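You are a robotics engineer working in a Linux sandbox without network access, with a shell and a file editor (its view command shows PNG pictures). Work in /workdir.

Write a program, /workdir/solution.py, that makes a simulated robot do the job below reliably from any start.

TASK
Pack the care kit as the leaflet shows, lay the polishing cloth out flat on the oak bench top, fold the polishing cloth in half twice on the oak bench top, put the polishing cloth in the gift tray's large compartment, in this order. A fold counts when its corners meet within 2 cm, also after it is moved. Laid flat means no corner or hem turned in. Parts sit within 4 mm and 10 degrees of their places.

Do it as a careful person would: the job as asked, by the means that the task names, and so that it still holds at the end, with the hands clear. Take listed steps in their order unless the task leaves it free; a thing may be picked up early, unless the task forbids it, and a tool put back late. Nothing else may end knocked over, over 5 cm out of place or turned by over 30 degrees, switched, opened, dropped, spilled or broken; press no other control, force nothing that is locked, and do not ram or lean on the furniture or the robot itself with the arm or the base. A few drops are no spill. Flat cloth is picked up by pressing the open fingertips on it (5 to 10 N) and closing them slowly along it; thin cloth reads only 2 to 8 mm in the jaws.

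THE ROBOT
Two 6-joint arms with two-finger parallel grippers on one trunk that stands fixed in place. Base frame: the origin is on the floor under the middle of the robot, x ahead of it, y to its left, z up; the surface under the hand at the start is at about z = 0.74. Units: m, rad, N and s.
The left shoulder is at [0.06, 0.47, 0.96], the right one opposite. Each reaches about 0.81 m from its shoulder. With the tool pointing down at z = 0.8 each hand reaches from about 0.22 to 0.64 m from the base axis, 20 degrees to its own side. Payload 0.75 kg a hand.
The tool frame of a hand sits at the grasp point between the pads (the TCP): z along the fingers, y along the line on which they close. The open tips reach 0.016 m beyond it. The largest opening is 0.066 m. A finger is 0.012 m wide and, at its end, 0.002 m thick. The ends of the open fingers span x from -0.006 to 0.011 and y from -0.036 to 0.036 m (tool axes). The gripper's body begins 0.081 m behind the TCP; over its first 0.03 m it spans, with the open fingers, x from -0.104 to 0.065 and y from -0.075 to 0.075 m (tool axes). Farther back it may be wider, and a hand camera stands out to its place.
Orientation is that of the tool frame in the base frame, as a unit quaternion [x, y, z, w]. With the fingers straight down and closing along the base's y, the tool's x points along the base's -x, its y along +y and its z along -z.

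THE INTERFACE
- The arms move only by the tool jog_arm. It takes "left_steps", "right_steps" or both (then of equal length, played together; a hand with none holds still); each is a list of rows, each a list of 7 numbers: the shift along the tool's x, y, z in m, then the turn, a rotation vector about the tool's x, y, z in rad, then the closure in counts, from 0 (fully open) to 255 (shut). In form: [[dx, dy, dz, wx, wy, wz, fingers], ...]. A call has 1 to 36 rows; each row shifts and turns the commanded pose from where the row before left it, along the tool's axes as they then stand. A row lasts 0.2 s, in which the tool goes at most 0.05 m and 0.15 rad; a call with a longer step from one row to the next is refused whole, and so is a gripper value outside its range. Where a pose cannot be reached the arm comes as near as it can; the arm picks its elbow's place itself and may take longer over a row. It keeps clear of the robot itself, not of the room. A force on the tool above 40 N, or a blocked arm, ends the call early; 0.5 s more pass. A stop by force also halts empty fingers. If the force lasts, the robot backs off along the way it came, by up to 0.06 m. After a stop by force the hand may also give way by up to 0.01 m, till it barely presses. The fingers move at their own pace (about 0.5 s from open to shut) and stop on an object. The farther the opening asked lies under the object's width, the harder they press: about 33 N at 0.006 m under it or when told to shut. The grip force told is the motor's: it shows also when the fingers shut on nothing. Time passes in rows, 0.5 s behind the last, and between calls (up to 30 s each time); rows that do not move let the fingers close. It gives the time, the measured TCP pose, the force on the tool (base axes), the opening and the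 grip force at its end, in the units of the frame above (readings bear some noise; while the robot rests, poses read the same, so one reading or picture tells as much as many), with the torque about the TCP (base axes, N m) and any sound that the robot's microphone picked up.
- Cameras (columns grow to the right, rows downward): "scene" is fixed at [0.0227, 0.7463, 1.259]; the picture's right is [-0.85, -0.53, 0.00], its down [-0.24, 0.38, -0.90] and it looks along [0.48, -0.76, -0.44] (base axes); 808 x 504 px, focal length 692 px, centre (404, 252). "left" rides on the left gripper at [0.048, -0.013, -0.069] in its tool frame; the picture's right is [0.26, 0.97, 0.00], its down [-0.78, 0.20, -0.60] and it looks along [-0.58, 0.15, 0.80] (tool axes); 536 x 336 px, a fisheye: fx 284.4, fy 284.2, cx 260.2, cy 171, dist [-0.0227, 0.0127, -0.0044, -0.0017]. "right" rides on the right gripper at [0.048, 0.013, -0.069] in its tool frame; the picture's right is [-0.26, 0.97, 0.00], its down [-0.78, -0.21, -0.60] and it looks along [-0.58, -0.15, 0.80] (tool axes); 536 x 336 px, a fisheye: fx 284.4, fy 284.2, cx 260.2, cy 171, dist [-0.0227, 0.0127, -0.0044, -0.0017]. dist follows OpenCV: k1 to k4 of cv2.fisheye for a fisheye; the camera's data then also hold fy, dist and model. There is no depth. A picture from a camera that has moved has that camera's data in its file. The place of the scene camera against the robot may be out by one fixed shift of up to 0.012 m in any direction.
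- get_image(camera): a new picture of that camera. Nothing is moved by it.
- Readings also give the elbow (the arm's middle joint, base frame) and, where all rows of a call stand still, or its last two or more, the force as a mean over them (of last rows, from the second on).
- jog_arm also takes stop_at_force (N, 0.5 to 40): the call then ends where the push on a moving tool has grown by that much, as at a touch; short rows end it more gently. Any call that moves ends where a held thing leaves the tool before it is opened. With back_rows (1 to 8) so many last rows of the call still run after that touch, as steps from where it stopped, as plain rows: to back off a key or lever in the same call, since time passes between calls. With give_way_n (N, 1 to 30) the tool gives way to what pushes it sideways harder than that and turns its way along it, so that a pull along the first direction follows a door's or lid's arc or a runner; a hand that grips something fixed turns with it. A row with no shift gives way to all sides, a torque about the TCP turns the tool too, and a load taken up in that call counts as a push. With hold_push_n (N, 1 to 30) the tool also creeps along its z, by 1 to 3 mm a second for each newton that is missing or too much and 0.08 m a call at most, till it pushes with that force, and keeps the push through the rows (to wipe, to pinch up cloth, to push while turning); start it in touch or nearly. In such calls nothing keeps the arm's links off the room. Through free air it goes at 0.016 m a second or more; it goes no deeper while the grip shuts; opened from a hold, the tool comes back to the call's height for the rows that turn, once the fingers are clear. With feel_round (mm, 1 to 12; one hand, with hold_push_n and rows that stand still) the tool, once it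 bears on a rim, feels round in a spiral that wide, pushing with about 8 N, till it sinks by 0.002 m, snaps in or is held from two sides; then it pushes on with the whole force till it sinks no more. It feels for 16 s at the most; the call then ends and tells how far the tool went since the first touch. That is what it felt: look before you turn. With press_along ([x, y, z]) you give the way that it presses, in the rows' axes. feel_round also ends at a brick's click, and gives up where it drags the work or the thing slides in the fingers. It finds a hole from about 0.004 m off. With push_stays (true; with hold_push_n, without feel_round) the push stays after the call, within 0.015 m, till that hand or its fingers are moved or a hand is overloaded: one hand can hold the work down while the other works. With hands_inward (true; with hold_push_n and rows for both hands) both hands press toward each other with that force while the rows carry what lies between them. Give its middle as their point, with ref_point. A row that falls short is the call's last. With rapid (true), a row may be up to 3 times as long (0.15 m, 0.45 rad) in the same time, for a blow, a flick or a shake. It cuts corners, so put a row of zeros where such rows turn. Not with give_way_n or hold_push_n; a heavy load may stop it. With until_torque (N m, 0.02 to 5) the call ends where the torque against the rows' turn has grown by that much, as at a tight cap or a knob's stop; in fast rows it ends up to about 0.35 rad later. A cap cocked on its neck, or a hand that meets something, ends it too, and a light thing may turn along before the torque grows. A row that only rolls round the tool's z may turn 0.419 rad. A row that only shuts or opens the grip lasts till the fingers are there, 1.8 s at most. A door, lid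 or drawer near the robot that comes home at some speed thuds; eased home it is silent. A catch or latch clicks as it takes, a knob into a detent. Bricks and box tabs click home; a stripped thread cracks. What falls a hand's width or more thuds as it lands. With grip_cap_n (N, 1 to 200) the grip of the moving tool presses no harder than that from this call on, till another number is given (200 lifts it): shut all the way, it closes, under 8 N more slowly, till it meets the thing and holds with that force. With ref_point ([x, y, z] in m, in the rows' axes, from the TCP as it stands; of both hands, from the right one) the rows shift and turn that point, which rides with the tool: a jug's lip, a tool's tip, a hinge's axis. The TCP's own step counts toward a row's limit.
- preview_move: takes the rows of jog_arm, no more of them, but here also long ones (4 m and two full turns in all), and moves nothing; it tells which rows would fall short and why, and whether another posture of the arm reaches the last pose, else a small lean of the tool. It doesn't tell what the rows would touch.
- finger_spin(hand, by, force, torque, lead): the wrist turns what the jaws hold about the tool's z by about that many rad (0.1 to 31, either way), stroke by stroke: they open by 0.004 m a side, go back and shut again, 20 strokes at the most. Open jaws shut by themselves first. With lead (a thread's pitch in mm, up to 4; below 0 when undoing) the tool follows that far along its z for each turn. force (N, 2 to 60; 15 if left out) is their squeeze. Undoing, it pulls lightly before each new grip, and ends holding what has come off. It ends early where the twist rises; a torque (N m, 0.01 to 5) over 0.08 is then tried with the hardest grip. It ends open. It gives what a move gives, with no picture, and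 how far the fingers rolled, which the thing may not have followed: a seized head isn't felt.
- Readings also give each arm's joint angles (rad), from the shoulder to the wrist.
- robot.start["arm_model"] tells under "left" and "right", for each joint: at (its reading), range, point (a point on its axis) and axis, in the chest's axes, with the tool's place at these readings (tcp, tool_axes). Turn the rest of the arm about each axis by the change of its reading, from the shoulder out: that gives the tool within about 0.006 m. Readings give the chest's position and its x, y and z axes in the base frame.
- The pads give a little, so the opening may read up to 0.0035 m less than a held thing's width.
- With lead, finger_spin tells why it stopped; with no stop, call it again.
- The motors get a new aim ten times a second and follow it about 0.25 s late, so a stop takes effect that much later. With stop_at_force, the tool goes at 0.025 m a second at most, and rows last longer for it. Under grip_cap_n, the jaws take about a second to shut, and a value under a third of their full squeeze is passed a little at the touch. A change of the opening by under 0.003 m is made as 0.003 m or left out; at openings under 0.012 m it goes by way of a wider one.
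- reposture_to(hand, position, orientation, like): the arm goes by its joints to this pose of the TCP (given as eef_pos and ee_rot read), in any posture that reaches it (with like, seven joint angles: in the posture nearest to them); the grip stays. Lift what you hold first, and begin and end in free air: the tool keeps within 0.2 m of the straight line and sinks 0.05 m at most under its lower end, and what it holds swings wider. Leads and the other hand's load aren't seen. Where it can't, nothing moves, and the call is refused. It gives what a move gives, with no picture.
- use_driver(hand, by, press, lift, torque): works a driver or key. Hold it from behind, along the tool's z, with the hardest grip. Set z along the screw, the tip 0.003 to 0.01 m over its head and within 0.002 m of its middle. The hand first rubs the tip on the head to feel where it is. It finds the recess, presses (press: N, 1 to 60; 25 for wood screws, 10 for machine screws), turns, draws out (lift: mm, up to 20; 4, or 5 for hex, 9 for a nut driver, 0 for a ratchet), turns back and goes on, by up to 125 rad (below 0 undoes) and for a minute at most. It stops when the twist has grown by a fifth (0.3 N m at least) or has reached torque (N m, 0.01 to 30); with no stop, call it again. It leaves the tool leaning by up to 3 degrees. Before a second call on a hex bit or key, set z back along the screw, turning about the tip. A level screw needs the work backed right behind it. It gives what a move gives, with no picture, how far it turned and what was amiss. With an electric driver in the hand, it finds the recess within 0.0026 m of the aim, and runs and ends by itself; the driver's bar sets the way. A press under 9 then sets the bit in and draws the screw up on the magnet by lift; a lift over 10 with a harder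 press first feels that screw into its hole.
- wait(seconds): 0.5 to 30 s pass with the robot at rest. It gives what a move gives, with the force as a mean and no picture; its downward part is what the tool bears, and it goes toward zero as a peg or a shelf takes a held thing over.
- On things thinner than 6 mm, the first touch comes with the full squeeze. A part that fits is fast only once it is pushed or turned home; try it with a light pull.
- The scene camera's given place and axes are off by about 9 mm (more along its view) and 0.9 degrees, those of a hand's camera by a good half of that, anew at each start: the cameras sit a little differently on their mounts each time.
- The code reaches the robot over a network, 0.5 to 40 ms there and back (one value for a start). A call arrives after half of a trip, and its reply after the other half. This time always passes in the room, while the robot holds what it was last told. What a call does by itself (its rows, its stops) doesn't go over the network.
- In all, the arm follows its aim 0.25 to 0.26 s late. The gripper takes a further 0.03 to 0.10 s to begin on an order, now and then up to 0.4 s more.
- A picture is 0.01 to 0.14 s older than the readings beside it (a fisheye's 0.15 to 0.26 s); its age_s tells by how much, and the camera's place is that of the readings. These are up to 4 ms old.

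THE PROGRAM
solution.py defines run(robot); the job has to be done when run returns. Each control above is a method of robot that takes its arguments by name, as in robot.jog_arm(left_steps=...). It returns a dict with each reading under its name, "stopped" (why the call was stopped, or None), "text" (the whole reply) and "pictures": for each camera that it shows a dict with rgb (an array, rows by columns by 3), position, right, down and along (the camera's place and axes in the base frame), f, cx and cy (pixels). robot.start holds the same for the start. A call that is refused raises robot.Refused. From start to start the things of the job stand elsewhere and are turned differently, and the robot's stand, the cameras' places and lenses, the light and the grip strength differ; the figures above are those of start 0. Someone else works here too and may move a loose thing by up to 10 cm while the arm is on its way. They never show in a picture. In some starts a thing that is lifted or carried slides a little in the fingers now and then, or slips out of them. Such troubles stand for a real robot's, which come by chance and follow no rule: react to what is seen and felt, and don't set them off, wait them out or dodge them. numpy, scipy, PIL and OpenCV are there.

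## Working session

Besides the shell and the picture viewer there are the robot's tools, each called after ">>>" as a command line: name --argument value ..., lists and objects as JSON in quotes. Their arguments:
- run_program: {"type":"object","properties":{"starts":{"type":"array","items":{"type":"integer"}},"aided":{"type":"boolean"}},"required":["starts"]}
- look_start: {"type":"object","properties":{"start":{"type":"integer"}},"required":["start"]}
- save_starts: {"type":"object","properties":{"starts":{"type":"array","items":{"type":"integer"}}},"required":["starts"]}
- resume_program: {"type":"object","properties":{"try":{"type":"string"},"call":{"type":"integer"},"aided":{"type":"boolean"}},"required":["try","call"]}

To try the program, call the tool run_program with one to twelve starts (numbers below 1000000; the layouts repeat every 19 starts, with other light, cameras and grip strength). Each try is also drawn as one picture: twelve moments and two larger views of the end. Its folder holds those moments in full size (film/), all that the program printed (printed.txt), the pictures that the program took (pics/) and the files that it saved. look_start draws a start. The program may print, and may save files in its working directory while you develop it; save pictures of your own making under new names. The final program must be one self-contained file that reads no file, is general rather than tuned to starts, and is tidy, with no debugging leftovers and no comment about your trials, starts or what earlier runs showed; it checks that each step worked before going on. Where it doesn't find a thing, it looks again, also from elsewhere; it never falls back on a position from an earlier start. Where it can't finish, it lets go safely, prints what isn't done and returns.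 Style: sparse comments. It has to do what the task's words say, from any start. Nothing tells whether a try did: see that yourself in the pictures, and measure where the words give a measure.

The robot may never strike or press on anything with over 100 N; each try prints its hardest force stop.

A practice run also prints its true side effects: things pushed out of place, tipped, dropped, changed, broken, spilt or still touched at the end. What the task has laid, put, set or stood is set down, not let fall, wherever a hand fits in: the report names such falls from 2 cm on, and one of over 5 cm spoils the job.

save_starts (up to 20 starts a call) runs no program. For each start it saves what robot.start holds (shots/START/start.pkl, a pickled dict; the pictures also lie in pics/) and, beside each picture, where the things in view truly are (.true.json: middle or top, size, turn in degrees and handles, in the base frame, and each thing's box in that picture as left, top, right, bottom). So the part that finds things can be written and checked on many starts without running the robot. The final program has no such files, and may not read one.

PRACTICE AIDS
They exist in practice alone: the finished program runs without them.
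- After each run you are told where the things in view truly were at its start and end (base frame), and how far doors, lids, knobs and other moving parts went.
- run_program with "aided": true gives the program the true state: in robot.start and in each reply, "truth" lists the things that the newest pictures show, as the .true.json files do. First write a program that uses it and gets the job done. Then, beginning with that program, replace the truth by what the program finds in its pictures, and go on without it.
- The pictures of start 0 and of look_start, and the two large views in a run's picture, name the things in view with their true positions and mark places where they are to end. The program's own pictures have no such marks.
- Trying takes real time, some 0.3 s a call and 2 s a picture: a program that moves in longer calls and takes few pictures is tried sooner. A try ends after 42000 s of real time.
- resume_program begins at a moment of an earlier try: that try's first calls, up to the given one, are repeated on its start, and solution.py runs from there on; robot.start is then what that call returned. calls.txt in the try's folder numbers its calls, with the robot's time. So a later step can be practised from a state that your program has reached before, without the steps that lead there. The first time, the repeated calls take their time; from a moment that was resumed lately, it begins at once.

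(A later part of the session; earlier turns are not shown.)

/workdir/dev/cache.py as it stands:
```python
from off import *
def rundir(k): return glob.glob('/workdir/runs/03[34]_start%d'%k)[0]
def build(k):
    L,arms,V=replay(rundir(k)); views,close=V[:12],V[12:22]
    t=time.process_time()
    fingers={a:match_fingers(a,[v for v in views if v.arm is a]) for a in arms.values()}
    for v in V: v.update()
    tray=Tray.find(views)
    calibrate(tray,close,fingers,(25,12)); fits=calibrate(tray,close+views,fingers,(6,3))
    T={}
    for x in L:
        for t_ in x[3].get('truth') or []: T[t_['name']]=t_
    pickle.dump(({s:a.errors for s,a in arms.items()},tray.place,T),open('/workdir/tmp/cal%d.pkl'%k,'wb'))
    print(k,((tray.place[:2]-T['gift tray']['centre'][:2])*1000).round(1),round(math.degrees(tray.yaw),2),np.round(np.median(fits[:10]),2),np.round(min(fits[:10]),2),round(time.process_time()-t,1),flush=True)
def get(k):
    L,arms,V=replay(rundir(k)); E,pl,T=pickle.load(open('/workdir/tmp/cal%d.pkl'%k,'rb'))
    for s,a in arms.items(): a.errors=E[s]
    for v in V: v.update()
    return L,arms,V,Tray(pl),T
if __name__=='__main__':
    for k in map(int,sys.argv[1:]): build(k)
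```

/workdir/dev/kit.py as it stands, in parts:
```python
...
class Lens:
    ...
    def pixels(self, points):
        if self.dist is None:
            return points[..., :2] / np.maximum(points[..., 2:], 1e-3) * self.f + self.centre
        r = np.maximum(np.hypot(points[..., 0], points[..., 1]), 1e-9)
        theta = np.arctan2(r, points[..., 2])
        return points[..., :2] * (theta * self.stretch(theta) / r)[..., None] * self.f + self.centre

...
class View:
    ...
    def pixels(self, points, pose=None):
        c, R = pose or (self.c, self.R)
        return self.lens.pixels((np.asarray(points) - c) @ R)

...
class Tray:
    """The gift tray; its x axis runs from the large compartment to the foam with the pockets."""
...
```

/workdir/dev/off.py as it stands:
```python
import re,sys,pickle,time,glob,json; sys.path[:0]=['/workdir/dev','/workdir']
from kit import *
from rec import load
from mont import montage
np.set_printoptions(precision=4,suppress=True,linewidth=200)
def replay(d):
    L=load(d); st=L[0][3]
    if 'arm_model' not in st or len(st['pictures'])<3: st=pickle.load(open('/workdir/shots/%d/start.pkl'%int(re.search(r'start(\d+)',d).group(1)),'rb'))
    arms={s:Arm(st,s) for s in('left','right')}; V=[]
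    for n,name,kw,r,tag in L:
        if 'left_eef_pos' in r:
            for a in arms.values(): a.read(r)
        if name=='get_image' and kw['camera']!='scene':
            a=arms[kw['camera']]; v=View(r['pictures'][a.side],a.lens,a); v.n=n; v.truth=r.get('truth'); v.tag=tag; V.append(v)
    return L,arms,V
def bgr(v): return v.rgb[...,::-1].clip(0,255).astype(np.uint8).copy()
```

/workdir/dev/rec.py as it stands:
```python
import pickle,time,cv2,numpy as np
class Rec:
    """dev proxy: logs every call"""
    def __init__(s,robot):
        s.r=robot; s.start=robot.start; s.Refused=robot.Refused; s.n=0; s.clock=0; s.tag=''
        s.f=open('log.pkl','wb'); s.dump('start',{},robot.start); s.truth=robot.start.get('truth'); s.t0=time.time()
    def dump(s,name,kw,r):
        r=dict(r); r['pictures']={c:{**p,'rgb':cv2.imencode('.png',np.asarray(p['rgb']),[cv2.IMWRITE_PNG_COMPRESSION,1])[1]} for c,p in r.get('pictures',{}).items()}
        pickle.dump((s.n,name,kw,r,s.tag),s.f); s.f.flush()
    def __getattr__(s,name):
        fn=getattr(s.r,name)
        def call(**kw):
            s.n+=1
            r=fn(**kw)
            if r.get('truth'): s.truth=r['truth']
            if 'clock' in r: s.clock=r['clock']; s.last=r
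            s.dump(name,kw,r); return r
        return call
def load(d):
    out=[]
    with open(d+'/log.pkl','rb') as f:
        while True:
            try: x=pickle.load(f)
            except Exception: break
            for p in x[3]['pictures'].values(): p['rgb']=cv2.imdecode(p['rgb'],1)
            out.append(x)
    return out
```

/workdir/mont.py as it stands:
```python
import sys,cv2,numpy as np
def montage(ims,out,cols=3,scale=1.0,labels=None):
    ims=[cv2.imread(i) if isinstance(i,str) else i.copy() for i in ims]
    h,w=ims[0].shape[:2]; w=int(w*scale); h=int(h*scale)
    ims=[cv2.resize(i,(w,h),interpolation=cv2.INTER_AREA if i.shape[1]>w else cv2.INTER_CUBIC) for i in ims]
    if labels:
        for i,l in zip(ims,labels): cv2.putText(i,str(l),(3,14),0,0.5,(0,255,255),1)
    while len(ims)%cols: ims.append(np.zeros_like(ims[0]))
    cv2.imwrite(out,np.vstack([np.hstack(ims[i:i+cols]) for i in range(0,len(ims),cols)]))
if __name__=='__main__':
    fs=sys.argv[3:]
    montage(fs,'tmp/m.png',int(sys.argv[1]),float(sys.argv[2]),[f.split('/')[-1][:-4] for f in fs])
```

```bash
cd /workdir && cat src/l_folder.py
```

```text
class Hands:
    """The ways in which the hands take hold of cloth."""

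    def __init__(self, rig):
        self.rig = rig

    def stances(self, arm, places, yaws, opening, give=0.0, floor=0.0):
        """Orientations, the best first, with which both fingertips can stand on the bench at the places."""
        options = [(0.5 * k + 1.5 * abs(turn) + abs(lean), yaw + turn, lean) for k, yaw in enumerate(yaws)
                   for turn in np.arange(-give, give + 0.01, 0.2) for lean in np.arange(-0.6, 0.71, 0.1)]
        for _, yaw, lean in sorted(options):
            R = downward(yaw, lean)
            poses = [tip_pose(place, floor + height, R) for place in places for height in (0.0, 0.03, 0.065)]
            joints = [arm.solve(*pose, None, 0.008) for pose in poses]
            if all(q is not None and q[4] > 0.12 for q in joints) and all(
                    self.rig.hand_gap(pose, opening, touch=("bench",)) > 0.007 for pose in poses):
                yield yaw, R

    def stance(self, *args, **options):
        for found in self.stances(*args, **options):
            return found
        raise Trouble("the hand has no room at the cloth")

    def hover(self, arm, place, R, opening=OPEN, floor=0.0, alone=True):
        self.rig.go(arm, arm.solve(*tip_pose(place, floor + 0.065, R)), opening, alone=alone, still=1)

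    def touch(self, arm, place, R, opening, floor=0.0):
        self.rig.move({arm: [tip_pose(place, floor + h, R) for h in (0.05, 0.016)]}, 0.08, opening=opening, trust=1)
        self.rig.move({arm: [tip_pose(place, floor + 0.003, R)]}, 0.04, trust=0)

    def press(self, arm, steps, force):
        """Runs steps of pose and opening while the fingertips bear on the bench."""
        rows = [arm.row(q, opening) for pose, opening in steps for q in [arm.solve(*pose, arm.goal)] if q is not None]
        try:
            self.rig.play({arm: rows}, trust=0, hold_push_n=force, press_along=(-arm.aim()[1][2]).tolist())
        except Stopped:
            return
        arm.goal = arm.q.copy()
        p, R = arm.chain.pose(arm.q + arm.lead)
        arm.command = p - 0.003 * UP, R

    def pinch(self, arm):
        widths = [arm.opening] * 2 + list(np.linspace(arm.opening, 0, 8)) + [0, 0]
        self.press(arm, [(arm.aim(), width) for width in widths], 5)
        return self.holds(arm)

    @staticmethod
    def holds(arm):
        return 0.0009 < arm.width < 0.025

    def let_go(self, *arms, opening=0.04, rise=0.07):
        self.rig.grip(arms, opening, 3)
        self.lift(*arms, rise=rise)

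    def lift(self, *arms, rise=0.07):
        poses = {arm: (arm.aim()[0] + rise * UP, arm.aim()[1]) for arm in arms}
        self.rig.move({arm: [(p, arm.leaning(p, R, 0.004))] for arm, (p, R) in poses.items()}, 0.12)

    @staticmethod
    def over(arm, place, height, R):
        return tip_pose(place, height, arm.leaning(at(place, BENCH_Z + TIP + height), R))

    def drag(self, arm, start, end):
        """Slides the cloth with the fingertips pressed on it."""
        yaw = bearing(start - arm.chain.shoulder)
        _, R = self.stance(arm, [start, end], [yaw, yaw + math.pi / 2, yaw - math.pi / 2], 0.012, 0.4)
        self.hover(arm, start, R, 0.012)
        self.touch(arm, start, R, 0.012)
        places = [start] + list(np.linspace(start, end, int(norm(end - start) / 0.012) + 3)) + [end]
        self.press(arm, [(tip_pose(place, 0.003, R), 0.012) for place in places], 2)
        self.lift(arm)


class Folder(Hands):
    """Spreads and folds the cloth between the tray and the basket, and lays it in the tray."""
    AHEAD = heading(0)

    def __init__(self, rig, tray, bench, basket, side):
        super().__init__(rig)
        self.tray, self.basket, self.side, self.out = tray, basket, side, heading(side * math.pi / 2)
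        self.main = rig.left if side > 0 else rig.right
        self.helper, self.wall = rig.other(self.main), side * bench.sides[side]
        self.origin = (bench.front + 0.008) * self.AHEAD + (tray.footprint() @ self.out[:2]).max() * self.out
        self.home = self.last_seen = self.spot(0.165, 0.19)
        self.hung_from = None

    def spot(self, ahead, aside):
        """A place, measured from where the tray's side meets the bench's front edge."""
        return self.origin + ahead * self.AHEAD + aside * self.out

    def views(self, place, distance=0.4, ways=((0.0, 0.1),)):
        """Pictures of a place, slanted in those of the given ways that the arm can manage."""
        arm, ray, views = self.main, unit([-0.42, 0.05 * self.side, 0.9]), []
        for toward, slant in ways:
            with contextlib.suppress(Trouble):
                q = viewpoint(self.rig, arm, at(place, BENCH_Z), distance, toward, slant, 0.4 * (toward - self.side), ray)
                self.rig.go(arm, q, OPEN, still=1)
                views.append(self.rig.look(arm))
        return views or sweep(self.rig, 0.32)

    def see(self, distance=0.4, z=BENCH_Z + 0.002):
        self.rig.park(self.helper)
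        ways = (1.3, 0.45), (0, -0.1), (-1.3, 0.45)
        views = self.views(self.last_seen, distance, ways)
        outline = Outline(views, z)
        if outline.share < 0.04:
            outline = Outline(sweep(self.rig, 0.32), z)
            if outline.share < 0.04:
                raise Trouble("the cloth is nowhere to be seen")
            views = self.views(outline.centre, distance, ways)
            outline = Outline(views, z)
        for _ in range(3):
            if len(outline.hidden) > 10:
                views += self.views(outline.hidden[len(outline.hidden) // 2], distance)
                outline = Outline(views, z)
        self.last_seen = outline.centre
        return outline

    def see_basket(self):
        near, facing = self.basket.place, self.basket.yaw
        views = self.views(near, 0.4, ((1.0, 0.45), (-0.5, 0.2)))
        basket = Basket.find(views, near, facing) or Basket.find(sweep(self.rig, 0.38), near, facing)
        if basket is None:
            raise Trouble("the basket is nowhere to be seen")
        self.basket, self.rig.room["basket"] = basket, basket.solids()
        return basket

    def move_basket(self, goal):
        """Slides the basket by its near wall; turns it where there is room."""
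        def hold(place, yaw):
            return self.over(arm, place - Basket.RIM.mean() * heading(yaw), 0.035, downward(yaw - self.side * math.pi / 2))
        arm = self.main
        for _ in range(5):
            basket = self.see_basket()
            if norm(basket.place - goal.place) < 0.015 and abs(basket.yaw - goal.yaw) < 0.12:
                return
            p, R = hold(basket.place, basket.yaw)
            self.rig.go(arm, arm.solve(p - 0.06 * R[:, 2], R), 0.03)
            self.rig.move({arm: [(p, R)]}, 0.08)
            self.rig.grip([arm], 0.0, 4)
            if self.holds(arm):
                path = []
                for t in np.linspace(0, 1, 7)[1:]:
                    step = Basket(basket.place + t * (goal.place - basket.place), basket.yaw + t * (goal.yaw - basket.yaw))
                    excess = (step.footprint() @ self.out[:2]).max() + 0.012 - self.wall
                    path.append(hold(step.place - (t < 1) * max(0.0, excess) * self.out, step.yaw))
                with contextlib.suppress(Stopped):
                    self.rig.move({arm: path}, 0.08)
                yaw = bearing(-arm.pose()[1][:, 0]) + self.side * math.pi / 2
                self.basket = Basket(at(arm.tips(), 0) + Basket.RIM.mean() * heading(yaw), yaw)
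                self.rig.room["basket"] = self.basket.solids()
            self.rig.grip([arm], 0.024, 3)
            self.lift(arm, rise=0.06)
        raise Trouble("the basket cannot be moved")

    def draw_out(self):
        """Pinches the cloth at the basket's wall and draws it over that wall, so that two corners trail behind."""
        arm, leave = self.main, -self.out
        self.move_basket(Basket(self.spot(0.19, 0.49), 0.0))
        middle, R = self.basket.place, downward(bearing(leave), 0.4)
        for depth in (0.06, 0.05, 0.04):
            self.hover(arm, middle + depth * leave, R, 0.04, 0.03)
            self.touch(arm, middle + depth * leave, R, 0.04, 0.007)
            if self.pinch(arm):
                self.last_seen, self.hung_from = middle + 0.3 * leave, middle + 0.395 * leave
                self.rig.move({arm: [self.over(arm, middle + far * leave, height, R) for far, height in (
                    (depth, 0.08), (0.135, 0.08), (0.215, 0.03), (0.395, 0.02), (0.395, 0.012))]}, 0.1)
                return self.let_go(arm)
            self.let_go(arm, rise=0.09)
        raise Trouble("the cloth cannot be pinched in the basket")

    def turn(self, outline, to, by):
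        """Slides and turns the cloth under the open fingertips."""
        arm, yaw = self.main, bearing(outline.centre - self.main.chain.shoulder) - by / 2
        self.hover(arm, outline.centre, downward(yaw))
        self.touch(arm, outline.centre, downward(yaw), OPEN)
        count = int(max(abs(by) / 0.09, norm(to - outline.centre) / 0.012)) + 3
        self.press(arm, [(tip_pose(outline.centre + t * (to - outline.centre), 0.003, downward(yaw + t * by)), OPEN)
                         for t in np.r_[0, np.linspace(0, 1, count), 1]], 3)
        self.lift(arm)
        self.last_seen = to
        if self.hung_from is not None:
            self.hung_from = to + rz(by) @ (self.hung_from - outline.centre)

    def take_middle(self, place, floor):
        """Pinches the cloth with both fingers on it, at a place or as near to it as there is room."""
        arm, yaw = self.main, -self.side * math.pi / 2
        for step, way in itertools.product((0.0, 0.015, 0.03), np.arange(4) * math.pi / 2):
            for _, R in self.stances(arm, [place + step * heading(way)], [yaw, 0.0], 0.04, 0.8, floor):
                self.hover(arm, place + step * heading(way), R, 0.04, 0.03)
                self.touch(arm, place + step * heading(way), R, 0.04, floor + 0.002)
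                if self.pinch(arm):
                    return
                raise Trouble("the cloth cannot be pinched")
        raise Trouble("the hand has no room at the cloth")

    def make_way(self, poses):
        """Moves the helping hand, with its hold on the cloth, as little as leaves the other one room for some poses."""
        arm, rig, joints = self.helper, self.rig, [self.main.solve(*pose) for pose in poses]
        if min(rig.apart(arm, arm.goal, q) for q in joints) > 0.02:
            return
        options = itertools.product(np.arange(0, 0.15, 0.02), (0.03, 0.05, 0.07, 0.1), (0.4, 0.7, 1.0))
        for aside, height, lean in sorted(options, key=lambda o: math.hypot(o[0], o[1]) + 0.02 * o[2]):
            R = rot(np.cross(self.out, UP) * lean) @ arm.upright()
            poses = [(arm.aim()[0] + 0.025 * UP, arm.aim()[1]), self.over(arm, arm.tips() - aside * self.out, height, R)]
            track = arm.track([(p, arm.leaning(p, R, 0.004)) for p, R in poses], pieces=6)
            if track and min(rig.apart(arm, track[-1], q) for q in joints) > 0.02 and all(
                    q[4] > 0.1 and rig.arm_gap(arm, q) > 0.008 for q in track[5:]):
                return rig.follow({arm: track}, 0.1)
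        raise Trouble("the hands have no room side by side")

    def approach(self, arm, place, R, opening, alone):
        if not alone:
            self.make_way([tip_pose(place, height, R) for height in (0.0, 0.03, 0.065)])
        self.hover(arm, place, R, opening, alone=alone)

    def take_corner(self, arm, outline, corner, alone=True):
        """Pinches a corner from its two sides."""
        for depth in (0.023, 0.028, 0.034):
            yaws = sorted([bearing(corner.inward), bearing(-corner.inward)], key=abs)
            _, R = self.stance(arm, [corner.place + depth * corner.inward], yaws, 0.056, 0.8)
            self.approach(arm, corner.place + depth * corner.inward, R, 0.056, alone)
            if not outline.refresh(self.rig.look(arm)) and alone:
                raise Trouble("the cloth has moved")
            corner = outline.corner_near(corner.place, 0.04) or corner
            self.touch(arm, corner.place + depth * corner.inward, R, 0.056)
            if self.pinch(arm):
                return
            self.let_go(arm, opening=0.02)
        raise Trouble("the cloth's corner cannot be pinched")

    def trail(self):
        """Lets the cloth hang from one hand and draws it out along the bench, away from the robot."""
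        arm, start, end = self.main, self.spot(0.04, 0.12), self.spot(0.34, 0.22)
        here, R = arm.tips(), downward(bearing(end - start) - self.side * math.pi / 2)
        self.rig.move({arm: [self.over(arm, here, 0.2, arm.aim()[1]), self.over(arm, here, 0.42, arm.upright())]}, 0.18)
        self.rig.follow({arm: [arm.solve(*self.over(arm, start, 0.4, R))]}, 0.15, still=3)
        self.rig.move({arm: [self.over(arm, start + (end - start) * share, height, R)
                             for share, height in ((0, 0.28), (0.75, 0.06), (1, 0.035), (1, 0.012))]}, 0.15)
        self.let_go(arm)
        self.last_seen, self.hung_from = end + 0.14 * unit(start - end), end

    def lay(self, width):
        """Lets the cloth hang between both hands and draws it onto the bench toward the robot."""
        a, b = (at(arm.tips(), 0) for arm in (self.helper, self.main))
        reach = max(x for x in np.arange(0, 0.33, 0.005) if norm(self.spot(x, 0.07) - at(self.helper.chain.shoulder, 0)) < 0.745)
        far, near = self.spot(reach, 0.07 + width / 2), self.spot(max(0.0, reach - 0.3), 0.1 + width / 2)
        turn, up, down = wrap(bearing(self.out) - bearing(b - a)), {}, {}
        for arm, sign in ((self.helper, -1), (self.main, 1)):
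            def pose(place, height, share=1.0, lean=0.0):
                spin = np.clip(turn, arm.goal[5] - 2.4, arm.goal[5] + 2.4)
                R = rot(np.cross(UP, sign * unit(b - a)) * 0.2) @ arm.upright()
                return self.over(arm, place, height, ry(lean) @ rz(share * spin) @ blend(arm.aim()[1], R, min(1.0, 2 * share)))
            up[arm] = []
            for t in np.linspace(0, 1, 6):
                half = sign * (t * width + (1 - t) * max(norm(b - a), 0.16)) / 2 * heading(bearing(b - a) + t * turn)
                middle = a + unit(b - a) * max(norm(b - a), 0.16) / 2
                up[arm].append(pose((1 - t) * middle + t * (far - 0.1 * self.AHEAD) + half, min(0.32, 0.1 + 0.7 * t), t))
            up[arm].append(pose(far + half, 0.3))
            down[arm] = [pose(far + (near - far) * share + half, height, 1, 0.2 * lean) for share, height, lean in
                         ((0, 0.255, 0), (0.36, 0.15, 0), (0.72, 0.05, 0.7), (1, 0.03, 1), (1, 0.01, 1))]
        self.rig.move(up, 0.15, still=3)
        self.rig.move(down, 0.15)
        self.let_go(*down)
        self.last_seen, self.hung_from = near + 0.12 * self.AHEAD, None

    def shift(self, outline, by):
        """Slides the whole cloth, pulling on the line through its middle."""
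        lead = max(0.0, (outline.hem(outline.centre + 0.07 * unit(by), unit(by)) - outline.centre) @ unit(by) - 0.04)
        self.drag(self.main, outline.centre + lead * unit(by), outline.centre + lead * unit(by) + by)
        self.last_seen = outline.centre + by
        if self.hung_from is not None:
            self.hung_from = self.hung_from + by

    def unroll(self, outline):
        """Draws the cloth along the bench and back, which rolls out what is tucked under it."""
        if outline.shortfall()[1] @ self.AHEAD > 0.8:
            self.shift(outline, (self.spot(0.36, 0) - outline.extreme(self.AHEAD)) @ self.AHEAD * self.AHEAD + 0.01 * self.out)
        else:
            self.shift(outline, self.spot(0.18, 0.42) - outline.centre)
        outline = self.see()
        self.shift(outline, self.home - outline.centre)

    def grips(self, outline):
        """The two corners, the helping hand's first, that most likely end one hem; None if there are no such."""
        def whole(pair):
            near = unit(pair[0].place + pair[1].place - 2 * outline.centre) @ -self.AHEAD
            return 0.02 * near - abs(norm(pair[0].place - pair[1].place) - 0.275) - 0.03 * sum(abs(c.angle - 1.5) for c in pair)
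        if self.hung_from is None:
            pair = max((p for p in itertools.combinations(outline.corners, 2) if outline.is_hem(*p)), key=whole, default=[])
        else:
            pair = sorted((c for c in outline.corners if c.score > 0.3 and norm(c.place - self.hung_from) > 0.17),
                          key=lambda c: -norm(c.place - self.hung_from) - 0.05 * c.score)[:2]
        if len(pair) < 2 or norm(pair[0].place - pair[1].place) > 0.295:
            return None
        body = outline.centre if self.hung_from is None else self.hung_from
        return pair[::-1] if np.cross(pair[1].place - pair[0].place, body - pair[0].place)[2] * self.side > 0 else pair

    def open_out(self, outline):
        """Hangs the cloth from the best hold that its outline offers, and lays it down again."""
        for _ in range(4):
            pair = self.grips(outline)
            if pair is None:
                break
            first, second = pair
            ahead, aside = (first.place - self.origin) @ np.column_stack([self.AHEAD, self.out])
            by = wrap(bearing(self.out + 0.25 * self.AHEAD) - bearing(second.place - first.place))
            if 0.015 < ahead < 0.11 and 0.02 < aside < 0.08 and abs(by) < 0.45:
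                return self.lay(self.take_pair(outline, first, second))
            by *= abs(by) > 0.35
            to = self.spot(0.055, 0.05) + rz(by) @ (outline.centre - first.place)
            reach = (to + (outline.points - outline.centre) @ rz(by).T - self.origin) @ self.AHEAD
            self.turn(outline, to + max(0.0, -reach.min()) * self.AHEAD, 1.1 * by)
            outline = self.see()
        place, inward = outline.straight_edge([c for c in outline.corners if c.score > 0.3] or outline.corners)
        self.take_hem(self.main, outline, place, inward, wrap(2 * bearing(inward) + math.pi) / 2)
        return self.trail()

    def take_pair(self, outline, first, second):
        """Takes two corners, by the hem between them if that lies free; gives how far apart the hands may go."""
        along, length = unit(second.place - first.place), norm(second.place - first.place)
        inward = np.cross(along, UP) * self.side
        places = first.place + 0.035 * along, second.place - 0.035 * along
        if length < 0.17 or not all(outline.covers(place + depth * inward) for place in places for depth in (0.02, 0.05)):
            self.take_corner(self.helper, outline, first)
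            self.take_corner(self.main, outline, second, alone=False)
            return 0.2
        self.take_hem(self.helper, outline, places[0], inward, bearing(along))
        self.take_hem(self.main, outline, places[1], inward, bearing(along), alone=False)
        return min(0.205, max(0.175, length - 0.04))

    def spread(self):
        """Works the cloth until it lies flat, squarely in front of both hands."""
        parked, unrolled, failures = Basket(self.spot(0.47, 0.45), 0.0), 0.0, 0
        for _ in range(40):
            outline = self.see()
            try:
                if outline.covers(self.basket.place) or outline.mask[outline.PLAN.fill(self.basket.footprint())].mean() > 0.5:
                    self.draw_out()
                elif failures % 3 == 2 or outline.mask[outline.PLAN.fill(self.basket.footprint())].mean() > 0.02:
                    self.take_middle((outline.extreme(heading(failures)) + outline.centre) / 2, 0.0)
                    self.trail()
                elif norm(self.basket.place - parked.place) > 0.05:
                    self.move_basket(parked)
                elif (outline.extreme(-self.AHEAD) - self.origin) @ self.AHEAD < -0.004:
                    self.shift(outline, self.home + 0.015 * self.AHEAD - outline.centre)
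                elif outline.flat():
                    if norm(self.home - outline.centre) < 0.015 and abs(outline.yaw()) < 0.1:
                        return outline
                    self.turn(outline, self.home, -outline.yaw())
                elif outline.share > max(0.65, unrolled + 0.03):
                    unrolled = outline.share
                    self.unroll(outline)
                else:
                    unrolled = 0.0
                    self.open_out(outline)
                failures = 0
            except Trouble:
                failures += 1
                self.recover()
        raise Trouble("the cloth does not lie flat")

    def recover(self):
        """Sets down whatever of the cloth the hands hold and raises them."""
        for arm in (self.helper, self.main):
            with contextlib.suppress(Trouble):
                holders = [a for a in self.rig.arms if a.opening == 0 and self.holds(a)]
                if holders == [arm] and arm.tips()[2] > BENCH_Z + 0.025:
                    self.rig.park(self.rig.other(arm))
                    self.trail() if arm is self.main else self.rig.move(
                        {arm: [self.over(arm, self.spot(0.13, 0.09), height, arm.upright())
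                               for height in (max(0.06, arm.tips()[2] - BENCH_Z - 0.05), 0.012)]}, 0.12)
            with contextlib.suppress(Trouble):
                if arm.opening == 0 or arm.tips()[2] < BENCH_Z + 0.05:
                    self.let_go(arm, opening=0.03)

    def corners(self, outline):
        """The outline's corners: near and far ones, each on the tray's side first."""
        return [outline.extreme(a * self.AHEAD + b * self.out) for a in (-1, 1) for b in (-1, 1)]

    def take_hem(self, arm, outline, place, inward, yaw, alone=True):
        """Pinches a hem with one finger on the cloth and one beside it."""
        for bite in (0.032, 0.037, 0.042):
            opening = bite + 0.012
            _, R = self.stance(arm, [outline.hem(place, -inward) + (bite - opening / 2) * inward], [yaw], opening, 0.2)
            self.approach(arm, outline.hem(place, -inward) + (bite - opening / 2) * inward, R, 0.055, alone)
            if not outline.refresh(self.rig.look(arm)):
                raise Trouble("the cloth has moved")
            self.touch(arm, outline.hem(place, -inward) + (bite - opening / 2) * inward, R, opening)
            if self.pinch(arm):
                return
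            self.let_go(arm, opening=0.02)
        raise Trouble("the cloth's hem cannot be pinched")

    def first_fold(self, outline):
        """Carries the near corners to the far ones, a hand each."""
        before, (n0, n1, f0, f1) = copy.copy(outline), self.corners(outline)
        ahead = unit(f0 + f1 - n0 - n1)
        aside = np.cross(UP, ahead) * self.side
        sides = {self.helper: (n0, f0, aside), self.main: (n1, f1, -aside)}
        for arm, (near, _, inward) in sides.items():
            edge = outline.hem(near + 0.02 * ahead, -inward)
            self.take_hem(arm, outline, edge + 0.026 * inward, ahead, bearing(inward), alone=arm is self.helper)
        level = {arm: downward(bearing(inward)) for arm, (_, _, inward) in sides.items()}
        self.rig.move({arm: [self.over(arm, arm.tips() + 0.005 * ahead, 0.15, downward(bearing(inward), -0.25))]
                       for arm, (_, _, inward) in sides.items()}, 0.12, still=2)
        moved = before.slide([self.rig.look(arm) for arm in sides], ahead, 0.07, 0.13)
        paths = {}
        for arm, (_, far, inward) in sides.items():
            tips, far = arm.tips(), moved(far)
            held = np.clip(0.338 - (tips[2] - BENCH_Z) - (far - tips) @ ahead, 0.012, 0.04)
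            start, end = at(tips, 0), far - held * ahead + 0.026 * inward
            paths[arm] = [self.over(arm, start + (end - start) * share, height, level[arm])
                          for share, height in ((0.4, 0.11), (0.75, 0.06), (1, 0.018))]
        self.rig.move(paths, 0.1, trust=1)
        self.let_go(*sides)
        self.last_seen = moved((f0 + f1) / 2) - 0.07 * ahead

    def second_fold(self, outline):
        """Carries the strip's end at the tray over to its other end."""
        arm, before, (n0, n1, f0, f1) = self.main, copy.copy(outline), self.corners(outline)
        along = unit(n1 + f1 - n0 - f0)
        ahead = np.cross(along, UP) * self.side
        self.take_hem(arm, outline, f0 - 0.06 * ahead, along, bearing(ahead))
        start, end = at(arm.tips(), 0), before.hem(f1 - 0.06 * ahead, along)

        def path(target, marks):
            return {arm: [self.over(arm, start + (target - start) * share, height,
                                    downward(bearing(ahead), 0.5 * share, bearing(-along))) for share, height in marks]}
        self.rig.move(path(end - 0.04 * along, ((0.08, 0.04), (0.3, 0.095))), 0.1, still=2)
        moved = before.slide([self.rig.look(arm)], along, 0.07, 0.06)
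        self.rig.move(path(moved(end) - 0.03 * along, ((0.5, 0.105), (0.7, 0.09), (0.9, 0.05), (1, 0.022))), 0.1, trust=1)
        self.let_go(arm)
        self.last_seen = moved(end) - 0.07 * along

    def take_spine(self, outline):
        """Slips one finger under the packet's folded side; gives where the packet's middle lies from the hand."""
        arm, (n0, n1, f0, f1) = self.main, self.corners(outline)
        along = unit(n1 + f1 - n0 - f0 + self.side * np.cross(UP, f0 + f1 - n0 - n1))
        ahead = np.cross(along, UP) * self.side
        R = downward(bearing(ahead), 0.6, bearing(along))
        for bite in (0.008, 0.013, 0.018):
            self.hover(arm, outline.hem((n0 + f0) / 2, -along), R, 0.04)
            if not outline.refresh(self.rig.look(arm)):
                raise Trouble("the cloth has moved")
            spine = outline.hem((n0 + f0) / 2, -along)

            def pose(depth, opening, height=0.001):
                return tip_pose(spine + depth * along, height, R)[0] + R[:, 1] * self.side * opening / 2, R
            self.rig.move({arm: [pose(-0.014, 0.04, h) for h in (0.04, 0.014)]}, 0.08, trust=1)
            self.rig.move({arm: [pose(-0.014, 0.04)]}, 0.04, trust=0)
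            steps = [(-0.014, 0.04), *np.linspace((-0.014, 0.04), (bite, 0.04), 5),
                     *np.linspace((bite, 0.04), (bite + 0.004, 0), 8)] + [(bite + 0.004, 0)] * 2
            self.press(arm, [(pose(*step), step[1]) for step in steps], 3)
            if self.holds(arm):
                return ahead
            self.let_go(arm, opening=0.02)
        raise Trouble("the folded cloth cannot be taken")

    def stow(self, outline):
        """Draws the packet over the tray's wall into the large compartment."""
        arm, ahead = self.main, self.take_spine(outline)
        middle = at(self.tray.world([-0.034, 0, 0]), 0)
        inward = max((heading(self.tray.yaw + k * math.pi / 2) for k in range(4)), key=lambda d: -d @ self.out)
        start, first, last = at(arm.tips(), 0), arm.aim()[1], downward(bearing(np.cross(UP, inward) * self.side))
        middle = middle + ((start - outline.centre) @ ahead) * np.cross(UP, inward) * self.side
        marks = ((start + 0.02 * inward, 0.04, 0.2), (middle - 0.14 * inward, 0.065, 0.6), (middle - 0.06 * inward, 0.065, 1),
                 (middle + 0.02 * inward, 0.05, 1), (middle + 0.05 * inward, 0.016, 1))
        self.rig.move({arm: [self.over(arm, place, height, blend(first, last, t)) for place, height, t in marks]}, 0.1, trust=1)
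        self.let_go(arm, opening=0.03, rise=0.09)
        self.last_seen = middle
```

View /workdir/start0/pics/000_scene.png

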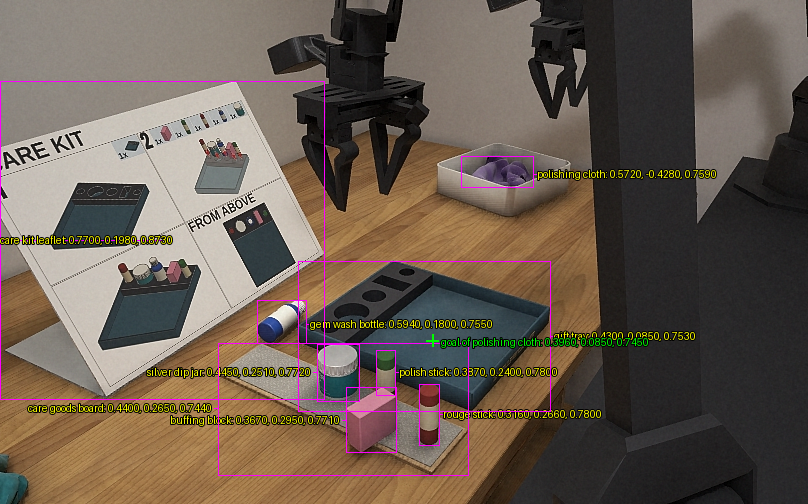

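```bash
cd /workdir && cat > dev/p0.py <<'E'
from off import *
names=list(Tray.POCKETS)
for k in range(19):
    E,pl,T=pickle.load(open('/workdir/tmp/cal%d.pkl'%k,'rb'))
    if k==3: print(T['rouge stick']); print(T['buffing block']); print(T['care kit leaflet']); print(T['gift tray'])
    b=T['care goods board']; lf=T['care kit leaflet']
    print(k,'tr%d'%(T['gift tray']['centre'][0]*1000),'bd%d,%d'%(b['centre'][0]*1000,b['centre'][1]*1000),'lf%d,%d,%d'%(lf['centre'][0]*1000,lf['centre'][1]*1000,lf['yaw']),' | '.join('%d,%d,%d'%(*np.round(np.array(T[n]['centre'][:2])*1000),round(T[n]['centre'][2]*1000-740))+(' y%d'%T[n]['yaw'] if T[n].get('tilt',0)>5 or n[0]=='b' else '')+(' t%d'%T[n]['tilt'] if T[n].get('tilt',0)>3 else '') for n in names))
E
cd dev && python3 p0.py
```

```text
0 tr430 bd440,265 lf770,198,-87 316,266,40 | 445,251,32 | 594,180,15 y-173 t90 | 367,295,31 y167 | 387,240,40
1 tr430 bd435,267 lf764,177,-80 502,267,40 | 440,313,29 y39 t18 | 545,292,46 | 295,286,31 y-71 | 381,280,40
2 tr430 bd440,265 lf791,133,-92 507,265,40 | 404,240,32 | 562,265,46 | 305,242,31 y-4 | 352,351,10 y-180 t90
{'name': 'rouge stick', 'centre': [0.556, 0.27, 0.78], 'size': [0.02, 0.02, 0.064], 'yaw': -42.0, 'tilt': 0, 'foot_top_z': [0.748, 0.812]}
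{'name': 'buffing block', 'centre': [0.355, 0.333, 0.751], 'size': [0.022, 0.05, 0.046], 'yaw': 110.0, 'tilt': 90, 'foot_top_z': [0.74, 0.762]}
{'name': 'care kit leaflet', 'centre': [0.779, 0.037, 0.873], 'size': [0.42, 0.193, 0.265], 'yaw': -91.0, 'tilt': 0, 'foot_top_z': [0.74, 1.005]}
{'name': 'gift tray', 'centre': [0.43, 0.085, 0.753], 'size': [0.22, 0.254, 0.026], 'yaw': -90.0, 'tilt': 0, 'foot_top_z': [0.74, 0.766]}
3 tr430 bd440,265 lf779,37,-91 556,270,40 | 446,293,32 | 625,213,38 | 355,333,11 y110 t90 | 342,206,30 y-174 t52
4 tr430 bd440,265 lf778,160,-102 386,287,40 | 443,265,32 | 636,238,15 y85 t90 | 326,265,31 y-90 | 538,344,10 y-180 t90
5 tr430 bd453,269 lf785,101,-94 394,249,40 | 326,266,32 | 583,298,46 | 524,285,31 y37 | 406,348,10 y2 t90
6 tr380 bd394,268 lf736,131,-79 452,318,32 | 398,268,32 | 582,235,17 y-102 t87 | 283,320,28 y-52 t13 | 323,208,28 y129 t50
7 tr430 bd440,265 lf776,91,-93 544,214,32 | 443,265,32 | 558,294,46 | 326,265,31 y-90 | 380,206,30 y6 t52
8 tr430 bd453,272 lf790,37,-80 637,207,10 y-170 t90 | 456,273,32 | 516,283,46 | 294,279,29 y-131 t14 | 403,286,40
9 tr430 bd440,265 lf780,54,-105 497,294,40 | 300,265,32 | 578,233,46 | 378,333,11 y-90 t90 | 570,353,10 y1 t90
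10 tr430 bd440,265 lf750,59,-93 301,342,10 y0 t90 | 447,243,32 | 627,261,16 y88 t88 | 326,265,31 y-90 | 315,206,30 y113 t49
11 tr430 bd448,265 lf794,135,-83 498,298,40 | 448,317,28 y-91 t14 | 508,237,46 | 285,256,28 y-104 t12 | 386,204,31 y-105 t49
12 tr430 bd440,265 lf792,108,-100 391,206,29 y108 t47 | 455,251,32 | 636,231,15 y-93 t90 | 340,315,28 y-17 t12 | 277,283,32
13 tr430 bd440,265 lf751,112,-101 336,341,10 y180 t90 | 489,235,32 | 398,267,46 | 326,265,31 y-90 | 285,350,10 y6 t90
14 tr380 bd393,267 lf716,157,-87 412,220,32 | 396,267,32 | 567,206,15 y38 t90 | 489,278,31 y-87 | 295,251,40
15 tr430 bd443,276 lf792,153,-107 514,249,40 | 510,313,29 y91 t17 | 389,298,46 | 267,323,11 y-74 t90 | 433,285,40
16 tr430 bd444,260 lf760,-11,-91 343,338,10 y179 t90 | 446,282,32 | 578,291,46 | 306,265,31 y180 | 526,342,10 y180 t90
17 tr430 bd440,265 lf790,68,-78 394,254,40 | 481,285,32 | 542,253,46 | 337,291,31 y-96 | 351,206,30 y-150 t54
18 tr430 bd440,265 lf777,204,-95 344,350,10 y-1 t90 | 404,250,32 | 462,250,46 | 300,213,24 y91 t45 | 411,314,32
```

```bash
cd /workdir && cat mont.py && cat > dev/p1.py <<'E'
from cache import *
ims=[]
for k in map(int,sys.argv[1:]):
    L,arms,V,tray,T=get(k)
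    for v in V[22:]:
        ims.append(bgr(v))
    print([v.tag for v in V[22:]])
ims=ims[:15:2][:6]
cv2.imwrite('/workdir/tmp/m.png',np.vstack([np.hstack(ims[i:i+3]) for i in (0,3)]))
E
cd dev && python3 p1.py 3
```

```text
import sys,cv2,numpy as np
def montage(ims,out,cols=3,scale=1.0,labels=None):
    ims=[cv2.imread(i) if isinstance(i,str) else i.copy() for i in ims]
    h,w=ims[0].shape[:2]; w=int(w*scale); h=int(h*scale)
    ims=[cv2.resize(i,(w,h),interpolation=cv2.INTER_AREA if i.shape[1]>w else cv2.INTER_CUBIC) for i in ims]
    if labels:
        for i,l in zip(ims,labels): cv2.putText(i,str(l),(3,14),0,0.5,(0,255,255),1)
    while len(ims)%cols: ims.append(np.zeros_like(ims[0]))
    cv2.imwrite(out,np.vstack([np.hstack(ims[i:i+cols]) for i in range(0,len(ims),cols)]))
if __name__=='__main__':
    fs=sys.argv[3:]
    montage(fs,'tmp/m.png',int(sys.argv[1]),float(sys.argv[2]),[f.split('/')[-1][:-4] for f in fs])
['rouge stick', 'rouge stick', 'rouge stick', 'silver dip jar', 'silver dip jar', 'silver dip jar', 'gem wash bottle', 'gem wash bottle', 'gem wash bottle', 'buffing block', 'buffing block', 'buffing block', 'polish stick', 'polish stick', 'polish stick']
```

View /workdir/tmp/m.png

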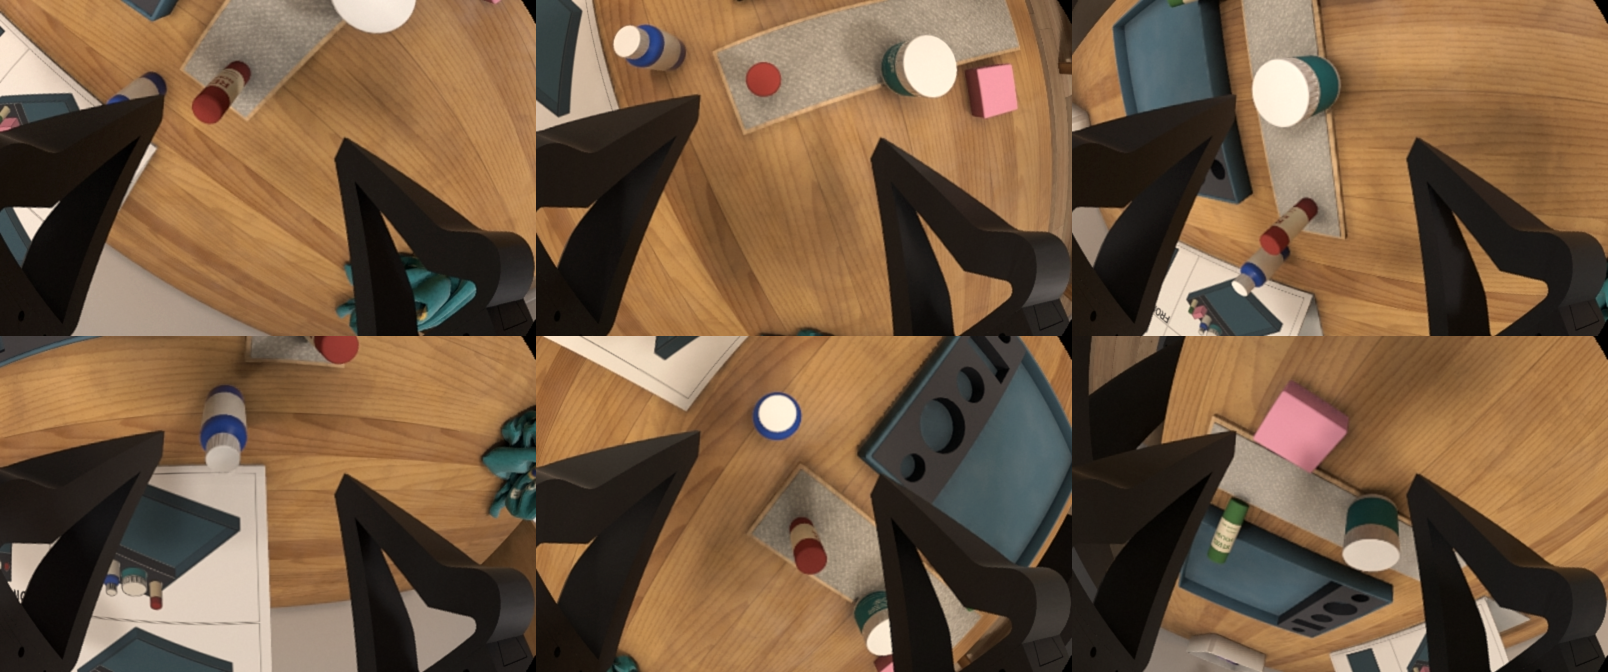

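```bash
cd /workdir && cat > dev/p1.py <<'E'
from cache import *
ims=[]
def crop(k,name,idx,r=62):
    L,arms,V,tray,T=C[k]
    off=at(tray.place[:2]-T['gift tray']['centre'][:2],0)
    for i in idx:
        v=[v for v in V[22:] if v.tag==name][i]
        uv=v.pixels(np.array(T[name]['centre'])+off)
        im=cv2.getRectSubPix(bgr(v),(2*r,2*r),tuple(map(float,uv)))
        ims.append(cv2.resize(im,(310,310),interpolation=cv2.INTER_CUBIC))
C={k:get(k) for k in (13,4,11)}
crop(13,'rouge stick',[0,2]); crop(13,'polish stick',[0,2]); crop(11,'polish stick',[1])
crop(4,'gem wash bottle',[0,1,2]); crop(11,'gem wash bottle',[0,1])
crop(11,'silver dip jar',[0,1]); crop(13,'silver dip jar',[0,1]); crop(11,'buffing block',[1])
montage(ims,'/workdir/tmp/m.png',5)
E
cd dev && python3 p1.py
```

```text
(no output)
```

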